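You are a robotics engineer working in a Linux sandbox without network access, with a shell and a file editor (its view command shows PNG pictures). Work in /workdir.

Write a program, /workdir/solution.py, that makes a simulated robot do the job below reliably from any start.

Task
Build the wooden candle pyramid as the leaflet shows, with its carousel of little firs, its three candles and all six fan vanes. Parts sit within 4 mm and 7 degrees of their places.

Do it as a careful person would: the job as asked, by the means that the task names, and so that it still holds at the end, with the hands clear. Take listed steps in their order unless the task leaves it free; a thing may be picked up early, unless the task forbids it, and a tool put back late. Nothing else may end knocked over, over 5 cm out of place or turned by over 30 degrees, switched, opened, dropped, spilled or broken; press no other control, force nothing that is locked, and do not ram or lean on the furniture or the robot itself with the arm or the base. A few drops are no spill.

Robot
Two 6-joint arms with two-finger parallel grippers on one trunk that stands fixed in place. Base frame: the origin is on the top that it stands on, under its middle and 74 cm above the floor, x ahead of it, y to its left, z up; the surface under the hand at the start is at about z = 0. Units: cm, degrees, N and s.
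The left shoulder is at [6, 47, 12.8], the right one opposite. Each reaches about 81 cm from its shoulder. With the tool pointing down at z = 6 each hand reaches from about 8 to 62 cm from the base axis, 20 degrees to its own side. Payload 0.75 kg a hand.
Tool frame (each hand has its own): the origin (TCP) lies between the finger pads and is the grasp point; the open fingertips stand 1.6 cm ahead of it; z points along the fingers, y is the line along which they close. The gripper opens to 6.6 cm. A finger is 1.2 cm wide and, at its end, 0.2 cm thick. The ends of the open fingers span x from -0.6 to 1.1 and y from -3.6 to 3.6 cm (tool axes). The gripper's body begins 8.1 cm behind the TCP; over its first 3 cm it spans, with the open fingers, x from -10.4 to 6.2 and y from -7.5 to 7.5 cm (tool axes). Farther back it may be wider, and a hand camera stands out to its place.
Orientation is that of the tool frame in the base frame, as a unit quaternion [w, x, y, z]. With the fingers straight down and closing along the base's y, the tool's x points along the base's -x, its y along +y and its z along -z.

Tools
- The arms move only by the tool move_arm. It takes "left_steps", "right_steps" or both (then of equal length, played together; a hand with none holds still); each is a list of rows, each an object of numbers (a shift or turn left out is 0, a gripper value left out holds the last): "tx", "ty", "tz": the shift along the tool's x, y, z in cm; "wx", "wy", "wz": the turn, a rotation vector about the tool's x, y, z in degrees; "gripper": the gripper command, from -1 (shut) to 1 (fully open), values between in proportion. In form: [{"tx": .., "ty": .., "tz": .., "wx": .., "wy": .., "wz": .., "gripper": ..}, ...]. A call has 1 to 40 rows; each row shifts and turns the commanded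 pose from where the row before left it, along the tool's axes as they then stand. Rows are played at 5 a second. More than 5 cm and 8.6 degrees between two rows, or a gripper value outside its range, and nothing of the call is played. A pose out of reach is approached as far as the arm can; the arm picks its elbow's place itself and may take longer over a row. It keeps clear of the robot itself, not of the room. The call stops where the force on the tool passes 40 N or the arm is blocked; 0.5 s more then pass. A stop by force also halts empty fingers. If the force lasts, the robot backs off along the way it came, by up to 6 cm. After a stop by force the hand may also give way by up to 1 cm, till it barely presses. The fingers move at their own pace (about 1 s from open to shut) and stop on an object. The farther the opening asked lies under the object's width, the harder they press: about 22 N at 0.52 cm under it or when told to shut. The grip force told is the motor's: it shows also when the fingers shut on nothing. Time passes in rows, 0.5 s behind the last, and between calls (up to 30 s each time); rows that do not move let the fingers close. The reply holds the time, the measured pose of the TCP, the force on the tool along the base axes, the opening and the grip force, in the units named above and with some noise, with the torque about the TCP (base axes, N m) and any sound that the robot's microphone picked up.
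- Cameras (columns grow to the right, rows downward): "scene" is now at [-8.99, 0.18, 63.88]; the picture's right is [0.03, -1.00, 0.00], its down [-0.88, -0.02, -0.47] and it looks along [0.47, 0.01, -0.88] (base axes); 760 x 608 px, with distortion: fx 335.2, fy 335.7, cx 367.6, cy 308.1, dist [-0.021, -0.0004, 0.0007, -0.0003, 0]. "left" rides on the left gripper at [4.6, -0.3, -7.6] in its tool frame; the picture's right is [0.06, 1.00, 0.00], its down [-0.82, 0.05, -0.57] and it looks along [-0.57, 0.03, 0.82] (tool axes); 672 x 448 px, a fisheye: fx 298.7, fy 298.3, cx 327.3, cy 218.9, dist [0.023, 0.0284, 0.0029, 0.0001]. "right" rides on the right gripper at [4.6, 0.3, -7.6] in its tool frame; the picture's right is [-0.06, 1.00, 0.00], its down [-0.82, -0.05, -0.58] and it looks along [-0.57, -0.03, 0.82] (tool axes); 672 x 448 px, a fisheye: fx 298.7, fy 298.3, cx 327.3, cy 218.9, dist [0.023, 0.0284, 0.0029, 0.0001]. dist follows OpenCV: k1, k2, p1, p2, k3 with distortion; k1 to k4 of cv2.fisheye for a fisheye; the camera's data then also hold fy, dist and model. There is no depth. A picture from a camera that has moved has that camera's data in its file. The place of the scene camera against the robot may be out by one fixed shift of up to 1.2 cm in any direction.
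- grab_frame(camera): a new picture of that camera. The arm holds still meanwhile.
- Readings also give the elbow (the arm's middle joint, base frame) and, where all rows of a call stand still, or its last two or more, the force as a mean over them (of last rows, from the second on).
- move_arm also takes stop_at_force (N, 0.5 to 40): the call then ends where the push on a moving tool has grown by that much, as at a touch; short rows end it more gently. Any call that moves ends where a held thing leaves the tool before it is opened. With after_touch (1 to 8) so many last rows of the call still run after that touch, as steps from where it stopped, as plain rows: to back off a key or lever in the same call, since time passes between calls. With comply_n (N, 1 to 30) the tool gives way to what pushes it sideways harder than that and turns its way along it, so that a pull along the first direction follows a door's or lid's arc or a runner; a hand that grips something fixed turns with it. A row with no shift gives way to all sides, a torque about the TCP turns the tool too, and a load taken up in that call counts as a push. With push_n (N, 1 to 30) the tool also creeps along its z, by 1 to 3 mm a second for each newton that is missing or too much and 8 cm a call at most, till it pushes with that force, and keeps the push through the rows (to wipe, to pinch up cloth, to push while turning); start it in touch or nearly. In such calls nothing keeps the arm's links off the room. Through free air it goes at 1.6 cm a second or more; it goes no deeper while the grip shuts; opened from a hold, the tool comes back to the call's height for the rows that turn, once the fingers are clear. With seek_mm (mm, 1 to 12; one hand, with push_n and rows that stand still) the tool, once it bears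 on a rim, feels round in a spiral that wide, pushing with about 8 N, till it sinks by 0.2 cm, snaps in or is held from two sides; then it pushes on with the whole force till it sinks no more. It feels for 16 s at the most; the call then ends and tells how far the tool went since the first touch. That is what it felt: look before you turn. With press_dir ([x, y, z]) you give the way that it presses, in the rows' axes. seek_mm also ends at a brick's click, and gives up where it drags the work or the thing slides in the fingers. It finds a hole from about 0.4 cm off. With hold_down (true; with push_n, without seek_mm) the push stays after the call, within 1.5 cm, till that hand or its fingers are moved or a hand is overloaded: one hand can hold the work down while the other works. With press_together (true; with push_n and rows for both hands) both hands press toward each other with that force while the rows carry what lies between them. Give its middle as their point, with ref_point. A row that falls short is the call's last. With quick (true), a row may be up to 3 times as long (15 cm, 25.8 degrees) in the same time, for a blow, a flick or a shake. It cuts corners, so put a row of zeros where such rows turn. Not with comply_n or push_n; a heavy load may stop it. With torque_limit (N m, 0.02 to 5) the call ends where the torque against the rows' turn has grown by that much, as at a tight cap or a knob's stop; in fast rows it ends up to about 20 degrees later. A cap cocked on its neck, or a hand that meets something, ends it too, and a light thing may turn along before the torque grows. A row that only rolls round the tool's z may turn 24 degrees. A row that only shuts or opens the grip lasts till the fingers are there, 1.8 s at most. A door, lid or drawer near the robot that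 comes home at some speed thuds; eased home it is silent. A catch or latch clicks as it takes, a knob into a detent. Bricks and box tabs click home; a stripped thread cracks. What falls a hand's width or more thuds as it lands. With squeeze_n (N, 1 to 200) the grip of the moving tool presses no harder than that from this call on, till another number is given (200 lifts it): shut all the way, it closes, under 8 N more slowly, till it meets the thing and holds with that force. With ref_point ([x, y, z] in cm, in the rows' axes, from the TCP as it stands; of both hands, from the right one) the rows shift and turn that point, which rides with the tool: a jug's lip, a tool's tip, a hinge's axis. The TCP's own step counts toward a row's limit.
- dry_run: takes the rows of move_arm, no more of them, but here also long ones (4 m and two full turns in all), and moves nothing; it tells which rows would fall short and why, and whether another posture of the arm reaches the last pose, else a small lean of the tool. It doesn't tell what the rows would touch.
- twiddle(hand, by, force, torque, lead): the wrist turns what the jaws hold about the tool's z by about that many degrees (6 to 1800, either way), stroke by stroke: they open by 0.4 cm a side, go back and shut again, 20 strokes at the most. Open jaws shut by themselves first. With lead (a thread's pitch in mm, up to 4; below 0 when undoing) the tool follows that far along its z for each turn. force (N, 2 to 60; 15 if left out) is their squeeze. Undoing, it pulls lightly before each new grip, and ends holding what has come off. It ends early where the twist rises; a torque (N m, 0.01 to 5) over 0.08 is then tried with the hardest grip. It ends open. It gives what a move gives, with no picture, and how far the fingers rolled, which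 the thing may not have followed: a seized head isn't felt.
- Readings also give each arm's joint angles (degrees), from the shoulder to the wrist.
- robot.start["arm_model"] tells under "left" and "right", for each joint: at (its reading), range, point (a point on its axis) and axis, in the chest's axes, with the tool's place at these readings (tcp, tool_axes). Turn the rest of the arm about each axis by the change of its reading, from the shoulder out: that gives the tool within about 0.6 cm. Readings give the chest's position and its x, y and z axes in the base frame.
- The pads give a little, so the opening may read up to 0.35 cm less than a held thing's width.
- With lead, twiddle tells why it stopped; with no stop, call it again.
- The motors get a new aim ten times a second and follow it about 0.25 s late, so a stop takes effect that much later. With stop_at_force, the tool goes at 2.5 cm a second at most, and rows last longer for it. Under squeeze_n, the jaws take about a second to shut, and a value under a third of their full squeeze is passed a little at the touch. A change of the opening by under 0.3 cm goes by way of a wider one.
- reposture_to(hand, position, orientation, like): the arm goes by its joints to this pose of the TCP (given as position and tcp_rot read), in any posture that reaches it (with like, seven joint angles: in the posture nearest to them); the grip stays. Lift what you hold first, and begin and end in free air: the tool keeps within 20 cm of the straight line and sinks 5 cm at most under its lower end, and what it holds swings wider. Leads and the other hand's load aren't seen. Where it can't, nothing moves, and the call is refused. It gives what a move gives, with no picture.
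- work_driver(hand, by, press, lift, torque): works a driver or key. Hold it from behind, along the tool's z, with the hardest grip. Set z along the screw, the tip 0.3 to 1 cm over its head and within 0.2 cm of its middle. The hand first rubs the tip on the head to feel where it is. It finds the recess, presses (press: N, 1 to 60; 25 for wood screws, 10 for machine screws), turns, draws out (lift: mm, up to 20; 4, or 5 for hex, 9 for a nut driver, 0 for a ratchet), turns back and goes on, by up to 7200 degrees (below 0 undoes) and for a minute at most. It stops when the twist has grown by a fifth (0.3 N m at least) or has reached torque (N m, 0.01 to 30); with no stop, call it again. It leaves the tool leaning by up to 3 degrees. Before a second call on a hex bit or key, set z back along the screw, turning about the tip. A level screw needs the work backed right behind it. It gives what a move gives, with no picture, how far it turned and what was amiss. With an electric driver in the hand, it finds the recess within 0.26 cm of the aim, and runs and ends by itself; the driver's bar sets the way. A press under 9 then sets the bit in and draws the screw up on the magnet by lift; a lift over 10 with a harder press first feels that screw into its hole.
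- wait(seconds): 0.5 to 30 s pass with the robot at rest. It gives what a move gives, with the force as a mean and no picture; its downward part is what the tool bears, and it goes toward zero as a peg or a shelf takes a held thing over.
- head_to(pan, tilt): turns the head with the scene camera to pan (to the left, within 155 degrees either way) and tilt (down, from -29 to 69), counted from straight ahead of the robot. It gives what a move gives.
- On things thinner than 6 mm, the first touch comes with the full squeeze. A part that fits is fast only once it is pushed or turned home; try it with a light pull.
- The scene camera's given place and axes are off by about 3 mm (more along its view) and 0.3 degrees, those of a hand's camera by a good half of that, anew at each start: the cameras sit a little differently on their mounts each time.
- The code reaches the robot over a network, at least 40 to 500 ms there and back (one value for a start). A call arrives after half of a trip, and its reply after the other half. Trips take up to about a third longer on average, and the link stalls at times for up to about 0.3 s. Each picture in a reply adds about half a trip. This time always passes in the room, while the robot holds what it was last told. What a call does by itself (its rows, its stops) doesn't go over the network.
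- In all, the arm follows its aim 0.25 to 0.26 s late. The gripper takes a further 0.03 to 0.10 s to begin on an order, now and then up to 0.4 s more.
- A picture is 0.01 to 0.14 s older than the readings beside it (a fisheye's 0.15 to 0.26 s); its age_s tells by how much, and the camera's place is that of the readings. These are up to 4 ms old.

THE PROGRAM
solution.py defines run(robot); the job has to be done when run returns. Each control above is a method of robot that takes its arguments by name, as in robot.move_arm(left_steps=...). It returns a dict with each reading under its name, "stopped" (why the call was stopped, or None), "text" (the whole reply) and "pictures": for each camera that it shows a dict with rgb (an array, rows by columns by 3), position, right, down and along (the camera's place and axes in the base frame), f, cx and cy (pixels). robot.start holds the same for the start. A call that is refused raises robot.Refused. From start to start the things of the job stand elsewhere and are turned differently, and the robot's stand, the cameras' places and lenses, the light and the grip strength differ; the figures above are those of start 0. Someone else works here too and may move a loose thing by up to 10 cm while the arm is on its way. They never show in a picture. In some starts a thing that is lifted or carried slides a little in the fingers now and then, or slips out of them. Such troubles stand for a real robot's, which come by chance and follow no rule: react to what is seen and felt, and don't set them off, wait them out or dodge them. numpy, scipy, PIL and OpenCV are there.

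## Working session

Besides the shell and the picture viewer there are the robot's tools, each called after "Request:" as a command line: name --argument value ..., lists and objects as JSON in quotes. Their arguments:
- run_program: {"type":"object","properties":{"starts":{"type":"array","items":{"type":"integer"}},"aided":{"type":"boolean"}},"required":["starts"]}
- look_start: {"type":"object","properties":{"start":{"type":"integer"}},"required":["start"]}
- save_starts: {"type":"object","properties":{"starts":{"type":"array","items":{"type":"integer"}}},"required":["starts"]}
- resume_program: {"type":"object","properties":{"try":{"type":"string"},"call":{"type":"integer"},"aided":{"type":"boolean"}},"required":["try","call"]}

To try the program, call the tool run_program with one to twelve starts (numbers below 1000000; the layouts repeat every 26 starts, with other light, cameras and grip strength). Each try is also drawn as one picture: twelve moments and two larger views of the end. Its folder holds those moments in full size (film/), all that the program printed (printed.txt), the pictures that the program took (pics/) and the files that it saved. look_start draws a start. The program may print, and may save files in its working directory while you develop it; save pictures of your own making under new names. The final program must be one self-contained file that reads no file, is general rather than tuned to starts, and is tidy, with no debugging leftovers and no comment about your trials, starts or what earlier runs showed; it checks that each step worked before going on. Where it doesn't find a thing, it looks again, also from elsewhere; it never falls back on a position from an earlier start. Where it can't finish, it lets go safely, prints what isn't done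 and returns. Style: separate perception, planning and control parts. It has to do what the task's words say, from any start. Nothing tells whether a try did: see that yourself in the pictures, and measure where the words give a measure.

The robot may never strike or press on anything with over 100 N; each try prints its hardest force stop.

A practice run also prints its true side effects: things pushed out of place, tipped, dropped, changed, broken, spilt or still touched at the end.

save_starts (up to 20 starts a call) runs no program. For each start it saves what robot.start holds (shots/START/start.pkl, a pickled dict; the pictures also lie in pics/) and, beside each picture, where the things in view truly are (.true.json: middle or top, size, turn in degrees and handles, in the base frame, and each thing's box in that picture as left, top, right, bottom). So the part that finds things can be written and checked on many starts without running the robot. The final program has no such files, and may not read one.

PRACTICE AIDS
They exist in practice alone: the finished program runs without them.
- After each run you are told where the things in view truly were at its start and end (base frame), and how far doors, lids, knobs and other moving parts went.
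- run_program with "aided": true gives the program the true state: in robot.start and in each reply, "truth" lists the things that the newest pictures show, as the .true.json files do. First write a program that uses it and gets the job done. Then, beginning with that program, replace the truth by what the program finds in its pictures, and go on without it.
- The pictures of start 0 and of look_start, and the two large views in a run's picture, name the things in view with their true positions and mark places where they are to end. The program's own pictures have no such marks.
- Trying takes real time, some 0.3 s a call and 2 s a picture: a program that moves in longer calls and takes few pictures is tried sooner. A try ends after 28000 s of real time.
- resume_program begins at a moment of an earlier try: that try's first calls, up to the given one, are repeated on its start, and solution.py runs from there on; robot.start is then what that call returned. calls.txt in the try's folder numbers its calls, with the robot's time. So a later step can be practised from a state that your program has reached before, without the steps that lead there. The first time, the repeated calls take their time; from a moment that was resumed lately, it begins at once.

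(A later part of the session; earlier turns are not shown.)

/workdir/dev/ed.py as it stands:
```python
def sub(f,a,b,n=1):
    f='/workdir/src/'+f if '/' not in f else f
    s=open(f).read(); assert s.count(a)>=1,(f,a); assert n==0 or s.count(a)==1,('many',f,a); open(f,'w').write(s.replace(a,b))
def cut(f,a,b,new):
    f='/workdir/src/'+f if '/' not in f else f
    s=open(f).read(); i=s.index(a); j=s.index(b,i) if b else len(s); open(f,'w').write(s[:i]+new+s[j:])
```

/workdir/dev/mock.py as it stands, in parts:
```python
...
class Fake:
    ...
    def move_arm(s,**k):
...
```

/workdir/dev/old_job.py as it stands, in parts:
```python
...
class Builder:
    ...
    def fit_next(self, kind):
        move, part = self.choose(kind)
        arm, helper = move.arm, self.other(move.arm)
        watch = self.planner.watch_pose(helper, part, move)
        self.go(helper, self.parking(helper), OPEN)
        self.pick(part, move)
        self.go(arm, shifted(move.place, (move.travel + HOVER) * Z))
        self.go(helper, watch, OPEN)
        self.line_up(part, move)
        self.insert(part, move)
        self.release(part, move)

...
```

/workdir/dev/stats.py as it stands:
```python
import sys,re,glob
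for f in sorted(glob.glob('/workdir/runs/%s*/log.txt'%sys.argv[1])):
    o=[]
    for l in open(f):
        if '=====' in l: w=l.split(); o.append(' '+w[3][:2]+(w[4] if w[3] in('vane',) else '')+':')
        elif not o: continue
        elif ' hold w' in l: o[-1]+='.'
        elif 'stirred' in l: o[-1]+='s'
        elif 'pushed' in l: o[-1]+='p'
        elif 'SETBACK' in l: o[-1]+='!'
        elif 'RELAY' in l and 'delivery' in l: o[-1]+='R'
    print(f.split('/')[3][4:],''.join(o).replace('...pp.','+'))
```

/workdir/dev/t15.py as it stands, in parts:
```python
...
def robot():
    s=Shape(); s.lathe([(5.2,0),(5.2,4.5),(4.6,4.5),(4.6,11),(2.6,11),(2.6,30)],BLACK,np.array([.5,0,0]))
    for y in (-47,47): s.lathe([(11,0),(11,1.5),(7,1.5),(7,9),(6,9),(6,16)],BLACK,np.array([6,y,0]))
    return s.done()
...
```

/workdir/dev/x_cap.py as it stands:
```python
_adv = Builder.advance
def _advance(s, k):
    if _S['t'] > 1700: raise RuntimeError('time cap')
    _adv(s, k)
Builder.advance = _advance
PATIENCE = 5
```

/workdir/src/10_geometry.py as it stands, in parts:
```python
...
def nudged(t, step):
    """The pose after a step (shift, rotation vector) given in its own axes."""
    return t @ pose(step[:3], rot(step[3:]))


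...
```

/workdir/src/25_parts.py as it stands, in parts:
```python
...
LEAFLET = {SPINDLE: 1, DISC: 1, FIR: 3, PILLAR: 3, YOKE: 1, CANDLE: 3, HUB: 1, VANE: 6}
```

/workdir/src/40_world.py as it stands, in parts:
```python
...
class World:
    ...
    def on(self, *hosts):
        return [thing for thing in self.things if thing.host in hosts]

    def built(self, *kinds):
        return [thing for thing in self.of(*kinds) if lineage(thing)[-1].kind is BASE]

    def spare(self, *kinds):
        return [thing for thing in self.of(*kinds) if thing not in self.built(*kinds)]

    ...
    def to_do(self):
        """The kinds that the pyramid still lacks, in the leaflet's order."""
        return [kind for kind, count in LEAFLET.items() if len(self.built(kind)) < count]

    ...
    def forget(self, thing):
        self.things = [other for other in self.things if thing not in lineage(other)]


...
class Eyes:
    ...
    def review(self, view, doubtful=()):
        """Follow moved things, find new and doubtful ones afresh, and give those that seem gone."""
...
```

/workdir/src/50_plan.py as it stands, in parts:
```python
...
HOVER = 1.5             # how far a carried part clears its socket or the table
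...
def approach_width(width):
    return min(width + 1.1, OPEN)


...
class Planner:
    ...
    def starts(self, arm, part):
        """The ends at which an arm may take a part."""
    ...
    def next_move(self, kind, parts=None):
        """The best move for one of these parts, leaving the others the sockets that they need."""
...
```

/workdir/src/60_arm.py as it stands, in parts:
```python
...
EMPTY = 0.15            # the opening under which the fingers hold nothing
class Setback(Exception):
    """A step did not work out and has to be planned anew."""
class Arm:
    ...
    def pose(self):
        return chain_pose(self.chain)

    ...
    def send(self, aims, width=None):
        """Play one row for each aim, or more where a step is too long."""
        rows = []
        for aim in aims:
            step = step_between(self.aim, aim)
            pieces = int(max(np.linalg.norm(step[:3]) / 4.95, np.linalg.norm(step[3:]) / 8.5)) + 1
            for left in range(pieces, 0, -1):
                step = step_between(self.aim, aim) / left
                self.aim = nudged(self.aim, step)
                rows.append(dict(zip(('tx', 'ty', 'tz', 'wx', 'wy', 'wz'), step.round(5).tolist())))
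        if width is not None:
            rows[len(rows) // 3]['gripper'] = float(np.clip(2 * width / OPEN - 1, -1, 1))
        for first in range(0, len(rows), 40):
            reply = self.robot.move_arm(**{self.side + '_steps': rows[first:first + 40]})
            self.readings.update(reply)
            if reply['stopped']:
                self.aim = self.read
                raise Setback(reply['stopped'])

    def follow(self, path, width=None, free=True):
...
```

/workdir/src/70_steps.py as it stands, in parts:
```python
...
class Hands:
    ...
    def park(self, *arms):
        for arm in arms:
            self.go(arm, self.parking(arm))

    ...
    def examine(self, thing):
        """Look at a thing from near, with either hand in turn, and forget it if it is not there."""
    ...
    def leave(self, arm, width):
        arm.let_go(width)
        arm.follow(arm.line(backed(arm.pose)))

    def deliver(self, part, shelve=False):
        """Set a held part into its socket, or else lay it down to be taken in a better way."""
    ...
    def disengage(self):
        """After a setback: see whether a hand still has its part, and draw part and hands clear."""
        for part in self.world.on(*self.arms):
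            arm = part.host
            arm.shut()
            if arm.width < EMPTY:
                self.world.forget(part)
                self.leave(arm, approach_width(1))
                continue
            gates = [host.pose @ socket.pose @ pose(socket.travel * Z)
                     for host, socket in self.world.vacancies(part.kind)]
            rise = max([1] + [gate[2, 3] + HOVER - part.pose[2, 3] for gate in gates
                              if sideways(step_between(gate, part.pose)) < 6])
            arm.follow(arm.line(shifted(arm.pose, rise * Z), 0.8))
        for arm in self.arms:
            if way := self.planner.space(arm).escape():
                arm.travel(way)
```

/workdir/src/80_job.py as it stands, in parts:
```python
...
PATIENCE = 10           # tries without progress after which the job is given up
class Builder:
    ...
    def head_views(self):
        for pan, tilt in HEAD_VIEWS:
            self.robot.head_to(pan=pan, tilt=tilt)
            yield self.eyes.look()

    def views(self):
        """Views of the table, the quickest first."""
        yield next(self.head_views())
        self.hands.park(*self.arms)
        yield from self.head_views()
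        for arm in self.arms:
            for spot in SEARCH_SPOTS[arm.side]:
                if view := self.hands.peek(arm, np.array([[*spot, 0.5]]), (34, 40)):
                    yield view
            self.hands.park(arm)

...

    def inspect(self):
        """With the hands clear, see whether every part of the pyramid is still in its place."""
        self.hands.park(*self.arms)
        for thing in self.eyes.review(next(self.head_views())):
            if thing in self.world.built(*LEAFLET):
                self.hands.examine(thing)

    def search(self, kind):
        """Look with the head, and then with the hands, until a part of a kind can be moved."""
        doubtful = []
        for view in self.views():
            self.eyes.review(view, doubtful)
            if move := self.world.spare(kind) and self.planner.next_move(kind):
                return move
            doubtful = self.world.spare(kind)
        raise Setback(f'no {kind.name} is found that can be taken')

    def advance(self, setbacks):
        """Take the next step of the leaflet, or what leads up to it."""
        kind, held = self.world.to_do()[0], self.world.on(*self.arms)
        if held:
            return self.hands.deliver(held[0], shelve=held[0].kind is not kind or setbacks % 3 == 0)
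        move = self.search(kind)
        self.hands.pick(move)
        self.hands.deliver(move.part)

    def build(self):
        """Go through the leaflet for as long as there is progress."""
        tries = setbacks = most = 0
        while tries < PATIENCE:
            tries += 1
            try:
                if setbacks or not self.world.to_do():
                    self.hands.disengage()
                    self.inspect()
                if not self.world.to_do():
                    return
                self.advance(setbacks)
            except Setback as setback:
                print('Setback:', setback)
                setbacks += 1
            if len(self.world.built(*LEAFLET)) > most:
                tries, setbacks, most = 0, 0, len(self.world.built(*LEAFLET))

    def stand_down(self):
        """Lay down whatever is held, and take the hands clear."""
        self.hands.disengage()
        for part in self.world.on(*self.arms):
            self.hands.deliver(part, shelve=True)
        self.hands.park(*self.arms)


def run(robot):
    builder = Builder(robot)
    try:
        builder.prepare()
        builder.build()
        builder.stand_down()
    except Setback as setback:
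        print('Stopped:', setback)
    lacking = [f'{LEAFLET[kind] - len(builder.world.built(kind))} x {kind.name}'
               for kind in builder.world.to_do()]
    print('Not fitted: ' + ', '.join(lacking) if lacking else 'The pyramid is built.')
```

```bash
cd /workdir/dev; cat > /tmp/e.py <<'P'
from ed import *
sub('70_steps.py',"""            if arm.width < EMPTY:
                self.world.forget(part)
                self.leave(arm, approach_width(1))
                continue
""","")
sub('70_steps.py',"rise = max([1] + [gate[2, 3] + HOVER - part.pose[2, 3] for gate in gates\n                              if","rise = HOVER + max([0] + [gate[2, 3] - part.pose[2, 3] for gate in gates\n                                      if")
sub('70_steps.py',"""rise * Z), 0.8))
        for arm in self.arms:""","""rise * Z), 0.8))
            if arm.width < EMPTY:
                self.world.forget(part)
        for arm in self.arms:""")
sub('80_job.py',"""        yield next(self.head_views())
        self.hands.park(*self.arms)
        yield from""","""        self.hands.park(*self.arms)
        yield from""")
sub('80_job.py','"""Views of the table, the quickest first."""','"""Views of the table: the head\'s with the hands clear, and then the hands\' own."""')
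cut('80_job.py',"    def inspect(self):","    def advance(",'''    def inspect(self):
        """See whether all is in its place, and look on from elsewhere while a part is not found."""
        for view in self.views():
            for thing in self.eyes.review(view):
                if thing in self.world.built(*LEAFLET):
                    self.hands.examine(thing)
            if not any(map(self.world.missing, LEAFLET)):
                break

    def choose(self, kind):
        """The next move for a kind of part; while there is none, the parts are looked for afresh."""
        views = self.views()
        while not (move := self.world.spare(kind) and self.planner.next_move(kind)):
            if not (view := next(views, None)):
                raise Setback(f'no {kind.name} is found that can be taken')
            self.eyes.review(view, doubtful=self.world.spare(kind))
        return move

''')
sub('80_job.py',"self.search(kind)","self.choose(kind)")
cut('80_job.py',"    def build(self):",None,'''    def build(self):
        """Go through the leaflet for as long as there is progress."""
        tries = setbacks = most = 0
        while tries < PATIENCE:
            tries += 1
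            try:
                if setbacks or not most or not self.world.to_do():
                    self.hands.disengage()
                    self.inspect()
                if not self.world.to_do():
                    return
                self.advance(setbacks)
            except Setback as setback:
                print('Setback:', setback)
                setbacks += 1
            if len(self.world.built(*LEAFLET)) > most:
                tries, setbacks, most = 0, 0, len(self.world.built(*LEAFLET))

    def stand_down(self):
        """Lay down whatever is held, and take the hands clear."""
        self.hands.disengage()
        for part in self.world.on(*self.arms):
            self.hands.deliver(part, shelve=True)
        self.hands.park(*self.arms)


def persevere(step, tries=4):
    """Repeat a step until it passes without a setback; tells whether it did."""
    for _ in range(tries):
        try:
            step()
            return True
        except Setback as setback:
            print('Setback:', setback)
    return False


def run(robot):
    builder = Builder(robot)
    if persevere(builder.prepare):
        builder.build()
    persevere(builder.stand_down)
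    lacking = [f'{LEAFLET[kind] - len(builder.world.built(kind))} x {kind.name}'
               for kind in builder.world.to_do()]
    print('Not fitted: ' + ', '.join(lacking) if lacking else 'The pyramid is built.')
''')
sub('60_arm.py',"""        rows = []
        for aim in aims:""","""        rows, starts = [], []
        for aim in aims:""")
sub('60_arm.py',"""                self.aim = nudged(self.aim, step)
""","""                starts.append(self.aim)
                self.aim = nudged(self.aim, step)
""")
sub('60_arm.py',"""            reply = self.robot.move_arm(**{self.side + '_steps': rows[first:first + 40]})
""","""            try:
                reply = self.robot.move_arm(**{self.side + '_steps': rows[first:first + 40]})
            except self.robot.Refused as refusal:
                self.aim = starts[first]
                raise Setback(refusal) from refusal
""")
P
PYTHONPATH=. python3 /tmp/e.py; cd ..; dev/build.sh dev "" dev/x_cap.py; cd dev; cat load.py | head -20; OMP_NUM_THREADS=1 python3 mock.py 0 3 8 14 1 2
```

```text
2634 lines
import glob, sys, pickle, json, time
sys.path.insert(0,'/workdir/dev')
for _f in sorted(glob.glob('/workdir/src/*.py')):
    exec(compile(open(_f).read(),_f,'exec'),globals())
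from util import montage, camRp, quat2R
np.set_printoptions(precision=2,suppress=True,linewidth=170)
def campose(p):
    R,t=camRp(p); return pose(t,R)
def overlay(view,things=None,scale=2,crop=None,gamma=.75,flip=True,pad=25):
    im=(255*(view.rgb/255.)**gamma).astype(np.uint8)
    O=[Outline(view,t) for t in (things or view.things) if len(view.things[t][0].rows)]
    x0=y0=0
    if crop:
        px=np.vstack([o.pixels for o in O]+[np.zeros((0,2))]) if crop is True else Outline(view,crop).pixels
        if len(px):
            x0,y0=np.maximum(px.min(0)-pad,0).astype(int); x1,y1=(px.max(0)+pad).astype(int); im=im[y0:y1,x0:x1]
    if scale>20: scale=min(scale/im.shape[1],.75*scale/im.shape[0])
    im=cv2.resize(im,None,fx=scale,fy=scale,interpolation=cv2.INTER_CUBIC)
    for o in O:
        for p,c in zip(o.pixels,o.crease):
3 true todo [] pics 207 cpu 83 The pyramid is built.; calls 468 t 646.8000000000009; 
0 true todo [] pics 211 cpu 85 The pyramid is built.; calls 485 t 688.1000000000018; 
14 true todo [] pics 211 cpu 79 The pyramid is built.; calls 481 t 675.3000000000015; 
8 true todo [] pics 207 cpu 89 The pyramid is built.; calls 476 t 696.0000000000011; 
1 true todo [] pics 207 cpu 71 The pyramid is built.; calls 469 t 645.9000000000009; 
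2 true todo [] pics 207 cpu 76 The pyramid is built.; calls 473 t 661.100000000001; 
```

Request:
run_program --starts '[1,2,4,5,6,10,13,15]' --aided true

```text
start 1: the program ran to its end; ended at 1009 s after 517 calls; force stops 0; side effects: none; picture: runs/011_start1/film.png
truly, at the start (base frame, cm): pyramid base middle [32.5, 5.4, 1.8], turned -89.0 degrees; spindle middle [42.7, -12.7, 9.4], turned -90.0 degrees; carousel disc middle [16.8, -19.2, 1.4], turned 103.0 degrees; three-armed yoke middle [45.1, -25.3, 1.4], turned -106.0 degrees; fan hub middle [48.6, -2.5, 2.4], turned 3.0 degrees; little fir middle [50.7, 7.4, 2.7], turned 23.0 degrees; pillar middle [26.6, -12.4, 7.4], turned -90.0 degrees; pyramid candle middle [39.5, 19.6, 3.9], turned -94.0 degrees; little fir middle [17.0, 36.5, 2.7], turned 127.0 degrees; pillar middle [31.9, -12.5, 7.4], turned -90.0 degrees; pyramid candle middle [44.8, 19.2, 3.9], turned -94.0 degrees; little fir middle [18.1, 0.2, 2.7], turned -130.0 degrees; pillar middle [37.2, -12.5, 7.4], turned -90.0 degrees; pyramid candle middle [50.1, 18.8, 3.9], turned -94.0 degrees; fan vane middle [16.3, 26.4, 0.7], turned -93.0 degrees; fan vane middle [11.4, 9.5, 0.7], turned -93.0 degrees
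truly, at the end (base frame, cm): pyramid base middle [32.6, 5.5, 1.8], turned -89.0 degrees; spindle middle [32.7, 5.4, 9.2], turned -161.0 degrees; carousel disc middle [32.6, 5.5, 4.8], turned 155.0 degrees; three-armed yoke middle [31.8, 6.9, 12.9], turned 31.0 degrees; fan hub middle [32.7, 5.4, 18.4], turned -30.0 degrees; little fir middle [29.5, 5.2, 6.6], turned 54.0 degrees; pillar middle [29.3, 11.1, 6.8], turned -133.0 degrees; pyramid candle middle [24.4, 5.2, 5.3], turned -88.0 degrees; little fir middle [34.0, 8.3, 6.6], turned 111.0 degrees; pyramid candle middle [37.0, -1.7, 5.3], turned -75.0 degrees; little fir middle [34.4, 2.9, 6.6], turned -156.0 degrees; pillar middle [29.5, -0.3, 6.8], turned -110.0 degrees; pyramid candle middle [36.6, 12.8, 5.3], turned -168.0 degrees; fan vane middle [26.9, 2.1, 18.4], turned -150.0 degrees; fan vane middle [26.9, 8.7, 18.4], turned 150.0 degrees; fan vane middle [38.4, 8.7, 18.4], turned 30.0 degrees
Setback: the fingers missed the fir
Setback: the fingers missed the fir
The pyramid is built.
calls 517 t 1009.4

start 2: the program ran to its end; ended at 392 s after 206 calls; force stops 0; side effects: none; picture: runs/011_start2/film.png
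truly, at the start (base frame, cm): pyramid base middle [36.7, 6.2, 1.8], turned -90.0 degrees; spindle middle [34.3, -13.2, 9.4], turned -95.0 degrees; carousel disc middle [22.4, -22.1, 1.4], turned -177.0 degrees; three-armed yoke middle [48.3, -25.8, 1.4], turned -86.0 degrees; fan hub middle [42.9, -11.7, 2.4], turned -68.0 degrees; little fir middle [19.0, 42.9, 2.7], turned -9.0 degrees; pillar middle [18.3, -11.6, 7.4], turned -95.0 degrees; pyramid candle middle [39.1, 21.6, 3.9], turned -90.0 degrees; little fir middle [18.4, 34.4, 2.7], turned 166.0 degrees; pillar middle [23.5, -12.0, 7.4], turned -95.0 degrees; pyramid candle middle [44.4, 21.7, 3.9], turned -90.0 degrees; little fir middle [16.7, 17.6, 2.7], turned -55.0 degrees; pillar middle [28.8, -12.5, 7.4], turned -95.0 degrees; pyramid candle middle [49.7, 21.7, 3.9], turned -90.0 degrees; fan vane middle [15.5, 5.9, 0.7], turned -141.0 degrees; fan vane middle [29.8, 35.4, 2.6], turned 90.0 degrees
truly, at the end (base frame, cm): pyramid base middle [36.8, 6.4, 1.8], turned -90.0 degrees; spindle middle [36.8, 6.4, 9.2], turned -164.0 degrees; carousel disc middle [36.8, 6.4, 4.8], turned 29.0 degrees; three-armed yoke middle [48.3, -25.8, 1.4], turned -86.0 degrees; fan hub middle [42.9, -11.7, 2.4], turned -68.0 degrees; little fir middle [17.4, 38.7, 0.9], turned -20.0 degrees; pillar middle [18.2, -11.6, 7.4], turned -96.0 degrees; pyramid candle middle [39.1, 21.6, 3.9], turned -90.0 degrees; little fir middle [38.5, 9.2, 6.6], turned 35.0 degrees; pillar middle [23.4, -12.1, 7.4], turned -96.0 degrees; pyramid candle middle [44.4, 21.7, 3.9], turned -90.0 degrees; little fir middle [38.4, 3.7, 6.6], turned -16.0 degrees; pillar middle [28.7, -12.6, 7.4], turned -96.0 degrees; pyramid candle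 middle [49.7, 21.7, 3.9], turned -90.0 degrees; fan vane middle [15.5, 5.9, 0.7], turned -141.0 degrees; fan vane middle [29.8, 35.4, 2.6], turned 90.0 degrees
Setback: the fingers missed the fir
Setback: the fingers missed the fir
Setback: the fingers missed the fir
Setback: the fingers missed the fir
Setback: the fingers missed the fir
Not fitted: 1 x fir, 3 x pillar, 1 x yoke, 3 x candle, 1 x hub, 6 x vane
calls 206 t 391.6

start 4: the program ran to its end; ended at 980 s after 489 calls; force stops 0; side effects: none; picture: runs/011_start4/film.png
truly, at the start (base frame, cm): pyramid base middle [29.2, 7.1, 1.8], turned 92.0 degrees; spindle middle [39.9, -9.3, 9.4], turned -85.0 degrees; carousel disc middle [22.1, -25.0, 1.4], turned 139.0 degrees; three-armed yoke middle [44.5, -23.9, 1.4], turned 82.0 degrees; fan hub middle [47.7, -10.3, 2.4], turned -172.0 degrees; little fir middle [15.0, -3.2, 2.7], turned 85.0 degrees; pillar middle [23.8, -10.6, 7.4], turned -85.0 degrees; pyramid candle middle [39.0, 21.9, 3.9], turned -87.0 degrees; little fir middle [15.3, 20.6, 2.7], turned -13.0 degrees; pillar middle [29.1, -10.1, 7.4], turned -85.0 degrees; pyramid candle middle [44.3, 22.2, 3.9], turned -87.0 degrees; little fir middle [50.3, 12.7, 2.7], turned -110.0 degrees; pillar middle [34.4, -9.7, 7.4], turned -85.0 degrees; pyramid candle middle [49.6, 22.5, 3.9], turned -87.0 degrees; fan vane middle [24.5, 35.4, 2.6], turned 90.0 degrees; fan vane middle [4.6, 28.0, 0.7], turned -118.0 degrees
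truly, at the end (base frame, cm): pyramid base middle [29.3, 7.1, 1.8], turned 92.0 degrees; spindle middle [29.3, 7.1, 9.2], turned -143.0 degrees; carousel disc middle [29.3, 7.1, 4.8], turned -94.0 degrees; three-armed yoke middle [30.1, 8.6, 12.9], turned -29.0 degrees; fan hub middle [29.3, 7.1, 18.4], turned 150.0 degrees; pillar middle [32.5, 12.9, 6.8], turned -127.0 degrees; pyramid candle middle [37.6, 7.3, 5.3], turned -179.0 degrees; little fir middle [30.7, 4.2, 6.6], turned 29.0 degrees; pillar middle [32.8, 1.5, 6.8], turned -77.0 degrees; pyramid candle middle [25.4, -0.2, 5.3], turned -18.0 degrees; little fir middle [31.1, 9.7, 6.6], turned 86.0 degrees; pillar middle [22.7, 6.9, 6.8], turned -177.0 degrees; pyramid candle middle [25.0, 14.2, 5.3], turned -9.0 degrees; fan vane middle [23.6, 3.8, 18.4], turned -150.0 degrees; fan vane middle [23.6, 10.4, 18.4], turned 150.0 degrees; fan vane middle [35.1, 10.4, 18.3], turned 30.0 degrees
The pyramid is built.
calls 489 t 979.7

start 5: the program ran to its end; ended at 988 s after 555 calls; force stops 0; side effects: none; picture: runs/011_start5/film.png
truly, at the start (base frame, cm): pyramid base middle [40.7, 5.7, 1.8], turned 178.0 degrees; spindle middle [31.6, -12.5, 9.4], turned -100.0 degrees; carousel disc middle [25.6, -23.4, 1.4], turned 179.0 degrees; three-armed yoke middle [44.4, -24.1, 1.4], turned -94.0 degrees; fan hub middle [47.2, -10.3, 2.4], turned -92.0 degrees; little fir middle [14.8, 1.0, 2.7], turned 108.0 degrees; pillar middle [15.8, -9.7, 7.4], turned -100.0 degrees; pyramid candle middle [40.4, 21.5, 3.9], turned -90.0 degrees; little fir middle [20.0, 18.0, 2.7], turned 174.0 degrees; pillar middle [21.0, -10.6, 7.4], turned -100.0 degrees; pyramid candle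 middle [45.7, 21.5, 3.9], turned -90.0 degrees; little fir middle [50.9, 44.9, 2.7], turned 50.0 degrees; pillar middle [26.2, -11.4, 7.4], turned -100.0 degrees; pyramid candle middle [51.0, 21.5, 3.9], turned -90.0 degrees; fan vane middle [20.4, 42.4, 0.7], turned 149.0 degrees; fan vane middle [66.3, 38.2, 0.7], turned 66.0 degrees
truly, at the end (base frame, cm): pyramid base middle [40.8, 5.8, 1.8], turned 178.0 degrees; spindle middle [40.8, 5.8, 9.2], turned -151.0 degrees; carousel disc middle [40.8, 5.8, 4.8], turned 37.0 degrees; three-armed yoke middle [40.7, 4.2, 12.9], turned 178.0 degrees; fan hub middle [40.8, 5.8, 18.4], turned -150.0 degrees; little fir middle [37.6, 5.4, 6.6], turned -12.0 degrees; pillar middle [35.2, 9.3, 6.8], turned -74.0 degrees; pyramid candle middle [41.1, 14.1, 5.3], turned -89.0 degrees; little fir middle [42.7, 3.3, 6.6], turned -171.0 degrees; pillar middle [46.6, 9.0, 6.8], turned 168.0 degrees; pyramid candle middle [33.5, 1.8, 5.3], turned -28.0 degrees; little fir middle [42.1, 8.7, 6.6], turned 21.0 degrees; pillar middle [40.6, -0.8, 6.8], turned -173.0 degrees; pyramid candle middle [47.8, 1.5, 5.3], turned -163.0 degrees; fan vane middle [46.6, 2.5, 18.4], turned -30.0 degrees; fan vane middle [40.8, 12.4, 18.4], turned 90.0 degrees
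Setback: the vane is far from where it was meant to be
Setback: the fingers missed the vane
Setback: the fingers missed the vane
The pyramid is built.
calls 555 t 988.0

start 6: the program ran to its end; ended at 1101 s after 505 calls; force stops 0; side effects: none; picture: runs/011_start6/film.png
truly, at the start (base frame, cm): pyramid base middle [19.4, 5.3, 1.8], turned 96.0 degrees; spindle middle [35.2, -10.9, 9.4], turned -94.0 degrees; carousel disc middle [25.4, -25.3, 1.4], turned -146.0 degrees; three-armed yoke middle [49.8, -25.8, 1.4], turned 169.0 degrees; fan hub middle [43.0, -9.7, 2.4], turned -93.0 degrees; little fir middle [12.2, 28.6, 2.7], turned 140.0 degrees; pillar middle [19.2, -9.5, 7.4], turned -94.0 degrees; pyramid candle middle [34.4, 20.1, 3.9], turned -91.0 degrees; little fir middle [20.8, 44.7, 2.7], turned 39.0 degrees; pillar middle [24.5, -10.0, 7.4], turned -94.0 degrees; pyramid candle middle [39.7, 20.1, 3.9], turned -91.0 degrees; little fir middle [13.0, 22.2, 2.7], turned 61.0 degrees; pillar middle [29.8, -10.4, 7.4], turned -94.0 degrees; pyramid candle middle [45.0, 20.0, 3.9], turned -91.0 degrees; fan vane middle [1.0, 25.1, 0.7], turned -98.0 degrees; fan vane middle [24.0, 33.7, 2.6], turned 91.0 degrees
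truly, at the end (base frame, cm): pyramid base middle [19.4, 5.3, 1.8], turned 96.0 degrees; spindle middle [19.4, 5.3, 9.2], turned -129.0 degrees; carousel disc middle [19.4, 5.3, 4.8], turned 35.0 degrees; three-armed yoke middle [20.3, 4.0, 12.9], turned -144.0 degrees; fan hub middle [19.4, 5.3, 18.4], turned -151.0 degrees; little fir middle [16.2, 5.0, 6.6], turned -49.0 degrees; pillar middle [22.1, 11.3, 6.8], turned -151.0 degrees; little fir middle [20.7, 8.1, 6.6], turned -16.0 degrees; pillar middle [23.3, -0.1, 6.8], turned -33.0 degrees; pyramid candle middle [14.5, 11.9, 5.3], turned -55.0 degrees; little fir middle [21.2, 2.7, 6.6], turned 38.0 degrees; pillar middle [12.8, 4.6, 6.8], turned -159.0 degrees; pyramid candle middle [16.1, -2.3, 5.3], turned -51.0 degrees; fan vane middle [13.7, 8.7, 18.4], turned 149.0 degrees; fan vane middle [19.3, -1.4, 18.4], turned -91.0 degrees; fan vane middle [13.6, 2.0, 18.4], turned -151.0 degrees
The pyramid is built.
calls 505 t 1101.0

start 10: the program ran to its end; ended at 977 s after 513 calls; force stops 0; side effects: none; picture: runs/011_start10/film.png
truly, at the start (base frame, cm): pyramid base middle [29.4, 6.0, 1.8], turned -93.0 degrees; spindle middle [42.4, -10.8, 9.4], turned -88.0 degrees; carousel disc middle [26.5, -27.4, 1.4], turned -15.0 degrees; three-armed yoke middle [46.0, -25.6, 1.4], turned -81.0 degrees; fan hub middle [45.6, -1.5, 2.4], turned -103.0 degrees; little fir middle [14.8, 6.5, 2.7], turned 135.0 degrees; pillar middle [26.3, -11.3, 7.4], turned -88.0 degrees; pyramid candle middle [40.7, 23.0, 3.9], turned -86.0 degrees; little fir middle [19.3, -8.0, 2.7], turned 82.0 degrees; pillar middle [31.6, -11.1, 7.4], turned -88.0 degrees; pyramid candle middle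 [45.9, 23.4, 3.9], turned -86.0 degrees; little fir middle [49.8, 16.3, 2.7], turned -159.0 degrees; pillar middle [36.9, -10.9, 7.4], turned -88.0 degrees; pyramid candle middle [51.2, 23.7, 3.9], turned -86.0 degrees; fan vane middle [15.9, 32.3, 0.7], turned -42.0 degrees; fan vane middle [30.2, 35.7, 2.6], turned 90.0 degrees
truly, at the end (base frame, cm): pyramid base middle [29.5, 5.7, 1.8], turned -93.0 degrees; spindle middle [29.5, 5.8, 9.2], turned -141.0 degrees; carousel disc middle [29.5, 5.7, 4.8], turned 27.0 degrees; three-armed yoke middle [31.2, 5.7, 12.9], turned -93.0 degrees; fan hub middle [29.6, 5.9, 18.4], turned -89.0 degrees; little fir middle [31.0, 2.9, 6.6], turned 139.0 degrees; pillar middle [26.5, 11.6, 6.8], turned -133.0 degrees; pyramid candle middle [34.0, 12.7, 5.3], turned 159.0 degrees; little fir middle [26.3, 5.9, 6.6], turned 165.0 degrees; pillar middle [26.0, 0.2, 6.8], turned -41.0 degrees; pyramid candle middle [33.4, -1.7, 5.3], turned -91.0 degrees; little fir middle [31.3, 8.4, 6.6], turned 79.0 degrees; pillar middle [36.1, 5.4, 6.8], turned -54.0 degrees; pyramid candle middle [21.3, 6.1, 5.3], turned -103.0 degrees; fan vane middle [29.5, 12.5, 18.3], turned 91.0 degrees; fan vane middle [23.9, 2.5, 18.4], turned -149.0 degrees
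The pyramid is built.
calls 513 t 976.9

start 13: the program ran to its end; ended at 1015 s after 564 calls; force stops 0; side effects: none; picture: runs/011_start13/film.png
truly, at the start (base frame, cm): pyramid base middle [32.4, 3.7, 1.8], turned -90.0 degrees; spindle middle [49.0, -12.6, 9.4], turned -98.0 degrees; carousel disc middle [20.4, -18.8, 1.4], turned 159.0 degrees; three-armed yoke middle [40.8, -23.8, 1.4], turned -1.0 degrees; fan hub middle [53.0, -20.5, 2.4], turned 14.0 degrees; little fir middle [16.4, -2.8, 2.7], turned 21.0 degrees; pillar middle [33.1, -10.1, 7.4], turned -98.0 degrees; pyramid candle middle [39.9, 21.9, 3.9], turned -91.0 degrees; little fir middle [50.6, -4.5, 2.7], turned 78.0 degrees; pillar middle [38.4, -10.9, 7.4], turned -98.0 degrees; pyramid candle middle [45.2, 21.8, 3.9], turned -91.0 degrees; little fir middle [45.5, 17.4, 2.7], turned 2.0 degrees; pillar middle [43.6, -11.7, 7.4], turned -98.0 degrees; pyramid candle middle [50.5, 21.8, 3.9], turned -91.0 degrees; fan vane middle [5.6, 29.3, 0.7], turned 126.0 degrees; fan vane middle [27.7, 35.5, 0.7], turned 159.0 degrees
truly, at the end (base frame, cm): pyramid base middle [32.5, 3.5, 1.8], turned -90.0 degrees; spindle middle [32.5, 3.5, 9.2], turned -165.0 degrees; carousel disc middle [32.5, 3.5, 4.8], turned 149.0 degrees; three-armed yoke middle [31.6, 4.9, 12.9], turned 30.0 degrees; fan hub middle [32.4, 3.5, 18.4], turned -24.0 degrees; little fir middle [34.1, 0.8, 6.6], turned 47.0 degrees; pillar middle [29.2, 9.2, 6.8], turned -150.0 degrees; pyramid candle middle [36.7, 10.7, 5.3], turned -152.0 degrees; little fir middle [34.1, 6.2, 6.6], turned 47.0 degrees; pillar middle [29.1, -2.2, 6.8], turned -79.0 degrees; pyramid candle middle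 [24.2, 3.6, 5.3], turned -50.0 degrees; little fir middle [29.3, 3.5, 6.6], turned -91.0 degrees; pillar middle [39.0, 3.5, 6.8], turned -15.0 degrees; pyramid candle middle [36.6, -3.6, 5.3], turned 169.0 degrees; fan vane middle [33.1, -3.1, 18.3], turned -84.0 degrees; fan vane middle [37.8, 7.3, 18.4], turned 36.0 degrees
Setback: the yoke is not where it was
Setback: the vane is far from where it was meant to be
The pyramid is built.
calls 564 t 1015.3

start 15: the program ran to its end; ended at 1009 s after 514 calls; force stops 0; side effects: none; picture: runs/011_start15/film.png
truly, at the start (base frame, cm): pyramid base middle [34.7, 7.9, 1.8], turned -87.0 degrees; spindle middle [39.4, -8.1, 9.4], turned -81.0 degrees; carousel disc middle [12.3, -11.0, 1.4], turned 120.0 degrees; three-armed yoke middle [43.5, -23.9, 1.4], turned -75.0 degrees; fan hub middle [47.8, -10.7, 2.4], turned -85.0 degrees; little fir middle [24.2, 44.1, 2.7], turned -152.0 degrees; pillar middle [23.5, -10.6, 7.4], turned -81.0 degrees; pyramid candle middle [40.5, 21.5, 3.9], turned -90.0 degrees; little fir middle [17.6, 10.0, 2.7], turned 108.0 degrees; pillar middle [28.7, -9.7, 7.4], turned -81.0 degrees; pyramid candle middle [45.8, 21.5, 3.9], turned -90.0 degrees; little fir middle [20.0, 4.3, 2.7], turned -89.0 degrees; pillar middle [33.9, -8.9, 7.4], turned -81.0 degrees; pyramid candle middle [51.1, 21.5, 3.9], turned -90.0 degrees; fan vane middle [12.9, 32.2, 0.7], turned 137.0 degrees; fan vane middle [30.1, 37.9, 2.6], turned 90.0 degrees
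truly, at the end (base frame, cm): pyramid base middle [34.7, 7.9, 1.8], turned -87.0 degrees; spindle middle [34.7, 7.9, 9.2], turned -144.0 degrees; carousel disc middle [34.7, 7.9, 4.8], turned 153.0 degrees; three-armed yoke middle [36.3, 8.0, 12.9], turned -87.0 degrees; fan hub middle [34.6, 8.0, 18.4], turned -91.0 degrees; little fir middle [36.2, 10.7, 6.6], turned -98.0 degrees; pillar middle [31.1, 13.4, 6.8], turned -128.0 degrees; pyramid candle middle [26.5, 7.4, 5.3], turned -97.0 degrees; little fir middle [31.5, 7.7, 6.6], turned 55.0 degrees; pillar middle [31.8, 2.0, 6.8], turned -94.0 degrees; pyramid candle middle [39.3, 0.9, 5.3], turned -77.0 degrees; little fir middle [36.4, 5.3, 6.6], turned -49.0 degrees; pillar middle [41.3, 8.2, 6.8], turned -147.0 degrees; pyramid candle middle [38.5, 15.3, 5.3], turned 153.0 degrees; fan vane middle [29.0, 11.4, 18.2], turned 149.0 degrees; fan vane middle [40.3, 4.5, 18.5], turned -31.0 degrees
Setback: the fingers missed the fir
Setback: the fingers missed the fir
The pyramid is built.
calls 514 t 1009.4
```

```bash
cd /workdir/dev; cat lg.sh; python3 stats.py 011; grep -n SETBACK ../runs/011_*/log.txt | cut -c1-260
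```

```text
#!/bin/bash
# compact log: lg.sh run from to [grep]
sed -E "s/\| (left|right) joints allow a turn about the tool's z of: \[[^]]*\]//; s/array\(//g; s/\]\)/]/g; s/ +/ /g; s/\[ /[/g; s/ \]/]/g; s/ ,/,/g; s/g\[\] //; s/ cpu[0-9.]*//; s/([^0-9])0\./\1./g; s/, / /g" /workdir/runs/$1/log.txt | awk -v a=${2:-0} -v b=${3:-99999} '{n=substr($1,2)+0; if (n>=a && n<=b) print}' | grep -E "${4:-.}"
start1  sp:+ di:..spp. fi:+sp. fi:+ fi:! fi:! fi:..pp. pi:+ pi:..pp. pi:+ yo:...p..pp. ca:+ ca:+ ca:..pp. hu:+ va1:+ va2:+ va3:+ va4:..pp. va5:..pp. va6:+
start10  sp:+ di:..pp. fi:+ fi:+ fi:+ pi:+ pi:.+ pi:+ yo:..p..pp. ca:+ ca:+ ca:..pp.sp.sp. hu:+ va1:..pp. va2:..pp. va3:..pp. va4:+ va5:..pp. va6:..pp.
start13  sp:+ di:...sp..sp..pp. fi:+ fi:+ fi:+ pi:+ pi:+ pi:+ yo:! yo:..p..pp. ca:+ ca:..pp. ca:..spp. hu:..pp. va1:..pp. va2:..! va2:..pp. va3:+ va4:.+ va5:...sp..pp. va6:.R. va6:..pp.
start15  sp:+ di:..pp. fi:+ fi:+ fi:! fi:! fi:..pp. pi:+ pi:+ pi:+ yo:..p..pp. ca:+ ca:+ ca:+ hu:..pp. va1:..pp. va2:..pp. va3:+ va4:+ va5:..spp. va6:..pp.
start2  sp:+.sp..spp. di:.+ fi:+ fi:..pp. fi:! fi:! fi:! fi:! fi:!
start4  sp:+ di:..pp. fi:+ fi:+ fi:+ pi:..pp. pi:+ pi:..pp. yo:..p..pp. ca:+ ca:+ ca:..pp. hu:..pp. va1:..pp. va2:+ va3:..pp. va4:+ va5:..spp. va6:+
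start5  sp:..pp. di:..pp. fi:+ fi:+ fi:+ pi:+ pi:..pp. pi:..pp. yo:..p..pp. ca:+ ca:+ ca:..pp. hu:..pp. va1:+ va2:+ va3:..pp. va4:..! va4:..spp.sp. va5:.R. va5:! va5:! va5:..pp. va6:..pp.
start6  sp:+ di:..pp. fi:..pp. fi:+ fi:+ pi:+ pi:..pp. pi:+ yo:...p..pp. ca:+ ca:+ ca:..pp. hu:..pp. va1:..pp. va2:+ va3:+ va4:+ va5:..pp. va6:+
../runs/011_start1/log.txt:310:[141 313s] SETBACK the fingers missed the fir | l n5  g[] F[-0.4, -1.1, -2.1] w3.60 gf0.0  | left joints allow a turn about the tool's z of: [20.0, -320.0]
../runs/011_start1/log.txt:339:[154 340s] SETBACK the fingers missed the fir | l n5  g[] F[-0.1, -1.3, -3.0] w3.56 gf0.1  | left joints allow a turn about the tool's z of: [70.0, -270.0]
../runs/011_start13/log.txt:563:[257 492s] SETBACK the yoke is not where it was | r n14  g[0.76] F[4.7, 1.7, -1.9] w5.78 gf0.0  | right joints allow a turn about the tool's z of: [290.0, -50.0]
../runs/011_start13/log.txt:915:[416 775s] SETBACK the vane is far from where it was meant to be | r n27  g[1.0] F[0.4, 2.8, 2.2] w6.61 gf0.0  | right joints allow a turn about the tool's z of: [90.0, -250.0]
../runs/011_start15/log.txt:285:[131 287s] SETBACK the fingers missed the fir | l n4  g[] F[0.4, -0.7, -2.9] w3.58 gf0.1  | left joints allow a turn about the tool's z of: [30.0, -310.0]
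../runs/011_start15/log.txt:309:[143 310s] SETBACK the fingers missed the fir | l n4  g[] F[0.7, 0.8, -3.3] w3.58 gf0.2  | left joints allow a turn about the tool's z of: [310.0, -30.0]
../runs/011_start2/log.txt:343:[157 302s] SETBACK the fingers missed the fir | l n5  g[] F[-0.6, -0.5, -2.8] w3.59 gf0.1  | left joints allow a turn about the tool's z of: [20.0, -330.0]
../runs/011_start2/log.txt:372:[170 327s] SETBACK the fingers missed the fir | l n4  g[] F[-1.0, 0.3, -2.8] w3.59 gf0.1  | left joints allow a turn about the tool's z of: [60.0, -280.0]
../runs/011_start2/log.txt:399:[182 348s] SETBACK the fingers missed the fir | l n5  g[] F[0.1, 1.3, -3.1] w3.59 gf0.2  | left joints allow a turn about the tool's z of: [150.0, -200.0]
../runs/011_start2/log.txt:423:[194 367s] SETBACK the fingers missed the fir | l n4  g[] F[0.4, 0.6, -3.2] w3.59 gf0.0  | left joints allow a turn about the tool's z of: [150.0, -190.0]
../runs/011_start2/log.txt:445:[205 387s] SETBACK the fingers missed the fir | l n4  g[] F[0.2, 0.3, -3.2] w3.59 gf0.0  | left joints allow a turn about the tool's z of: [340.0, -10.0]
../runs/011_start5/log.txt:953:[437 789s] SETBACK the vane is far from where it was meant to be | r n17  g[1.0] F[-6.5, -3.8, -4.1] w6.60 gf0.1  | right joints allow a turn about the tool's z of: [220.0, -120.0]
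../runs/011_start5/log.txt:1064:[488 872s] SETBACK the fingers missed the vane | r n5  g[] F[0.5, -1.6, -3.5] w1.84 gf0.2  | right joints allow a turn about the tool's z of: [170.0, -180.0]
../runs/011_start5/log.txt:1086:[499 891s] SETBACK the fingers missed the vane | r n5  g[] F[0.3, -1.1, -4.5] w1.92 gf0.0  | right joints allow a turn about the tool's z of: [150.0, -190.0]
```

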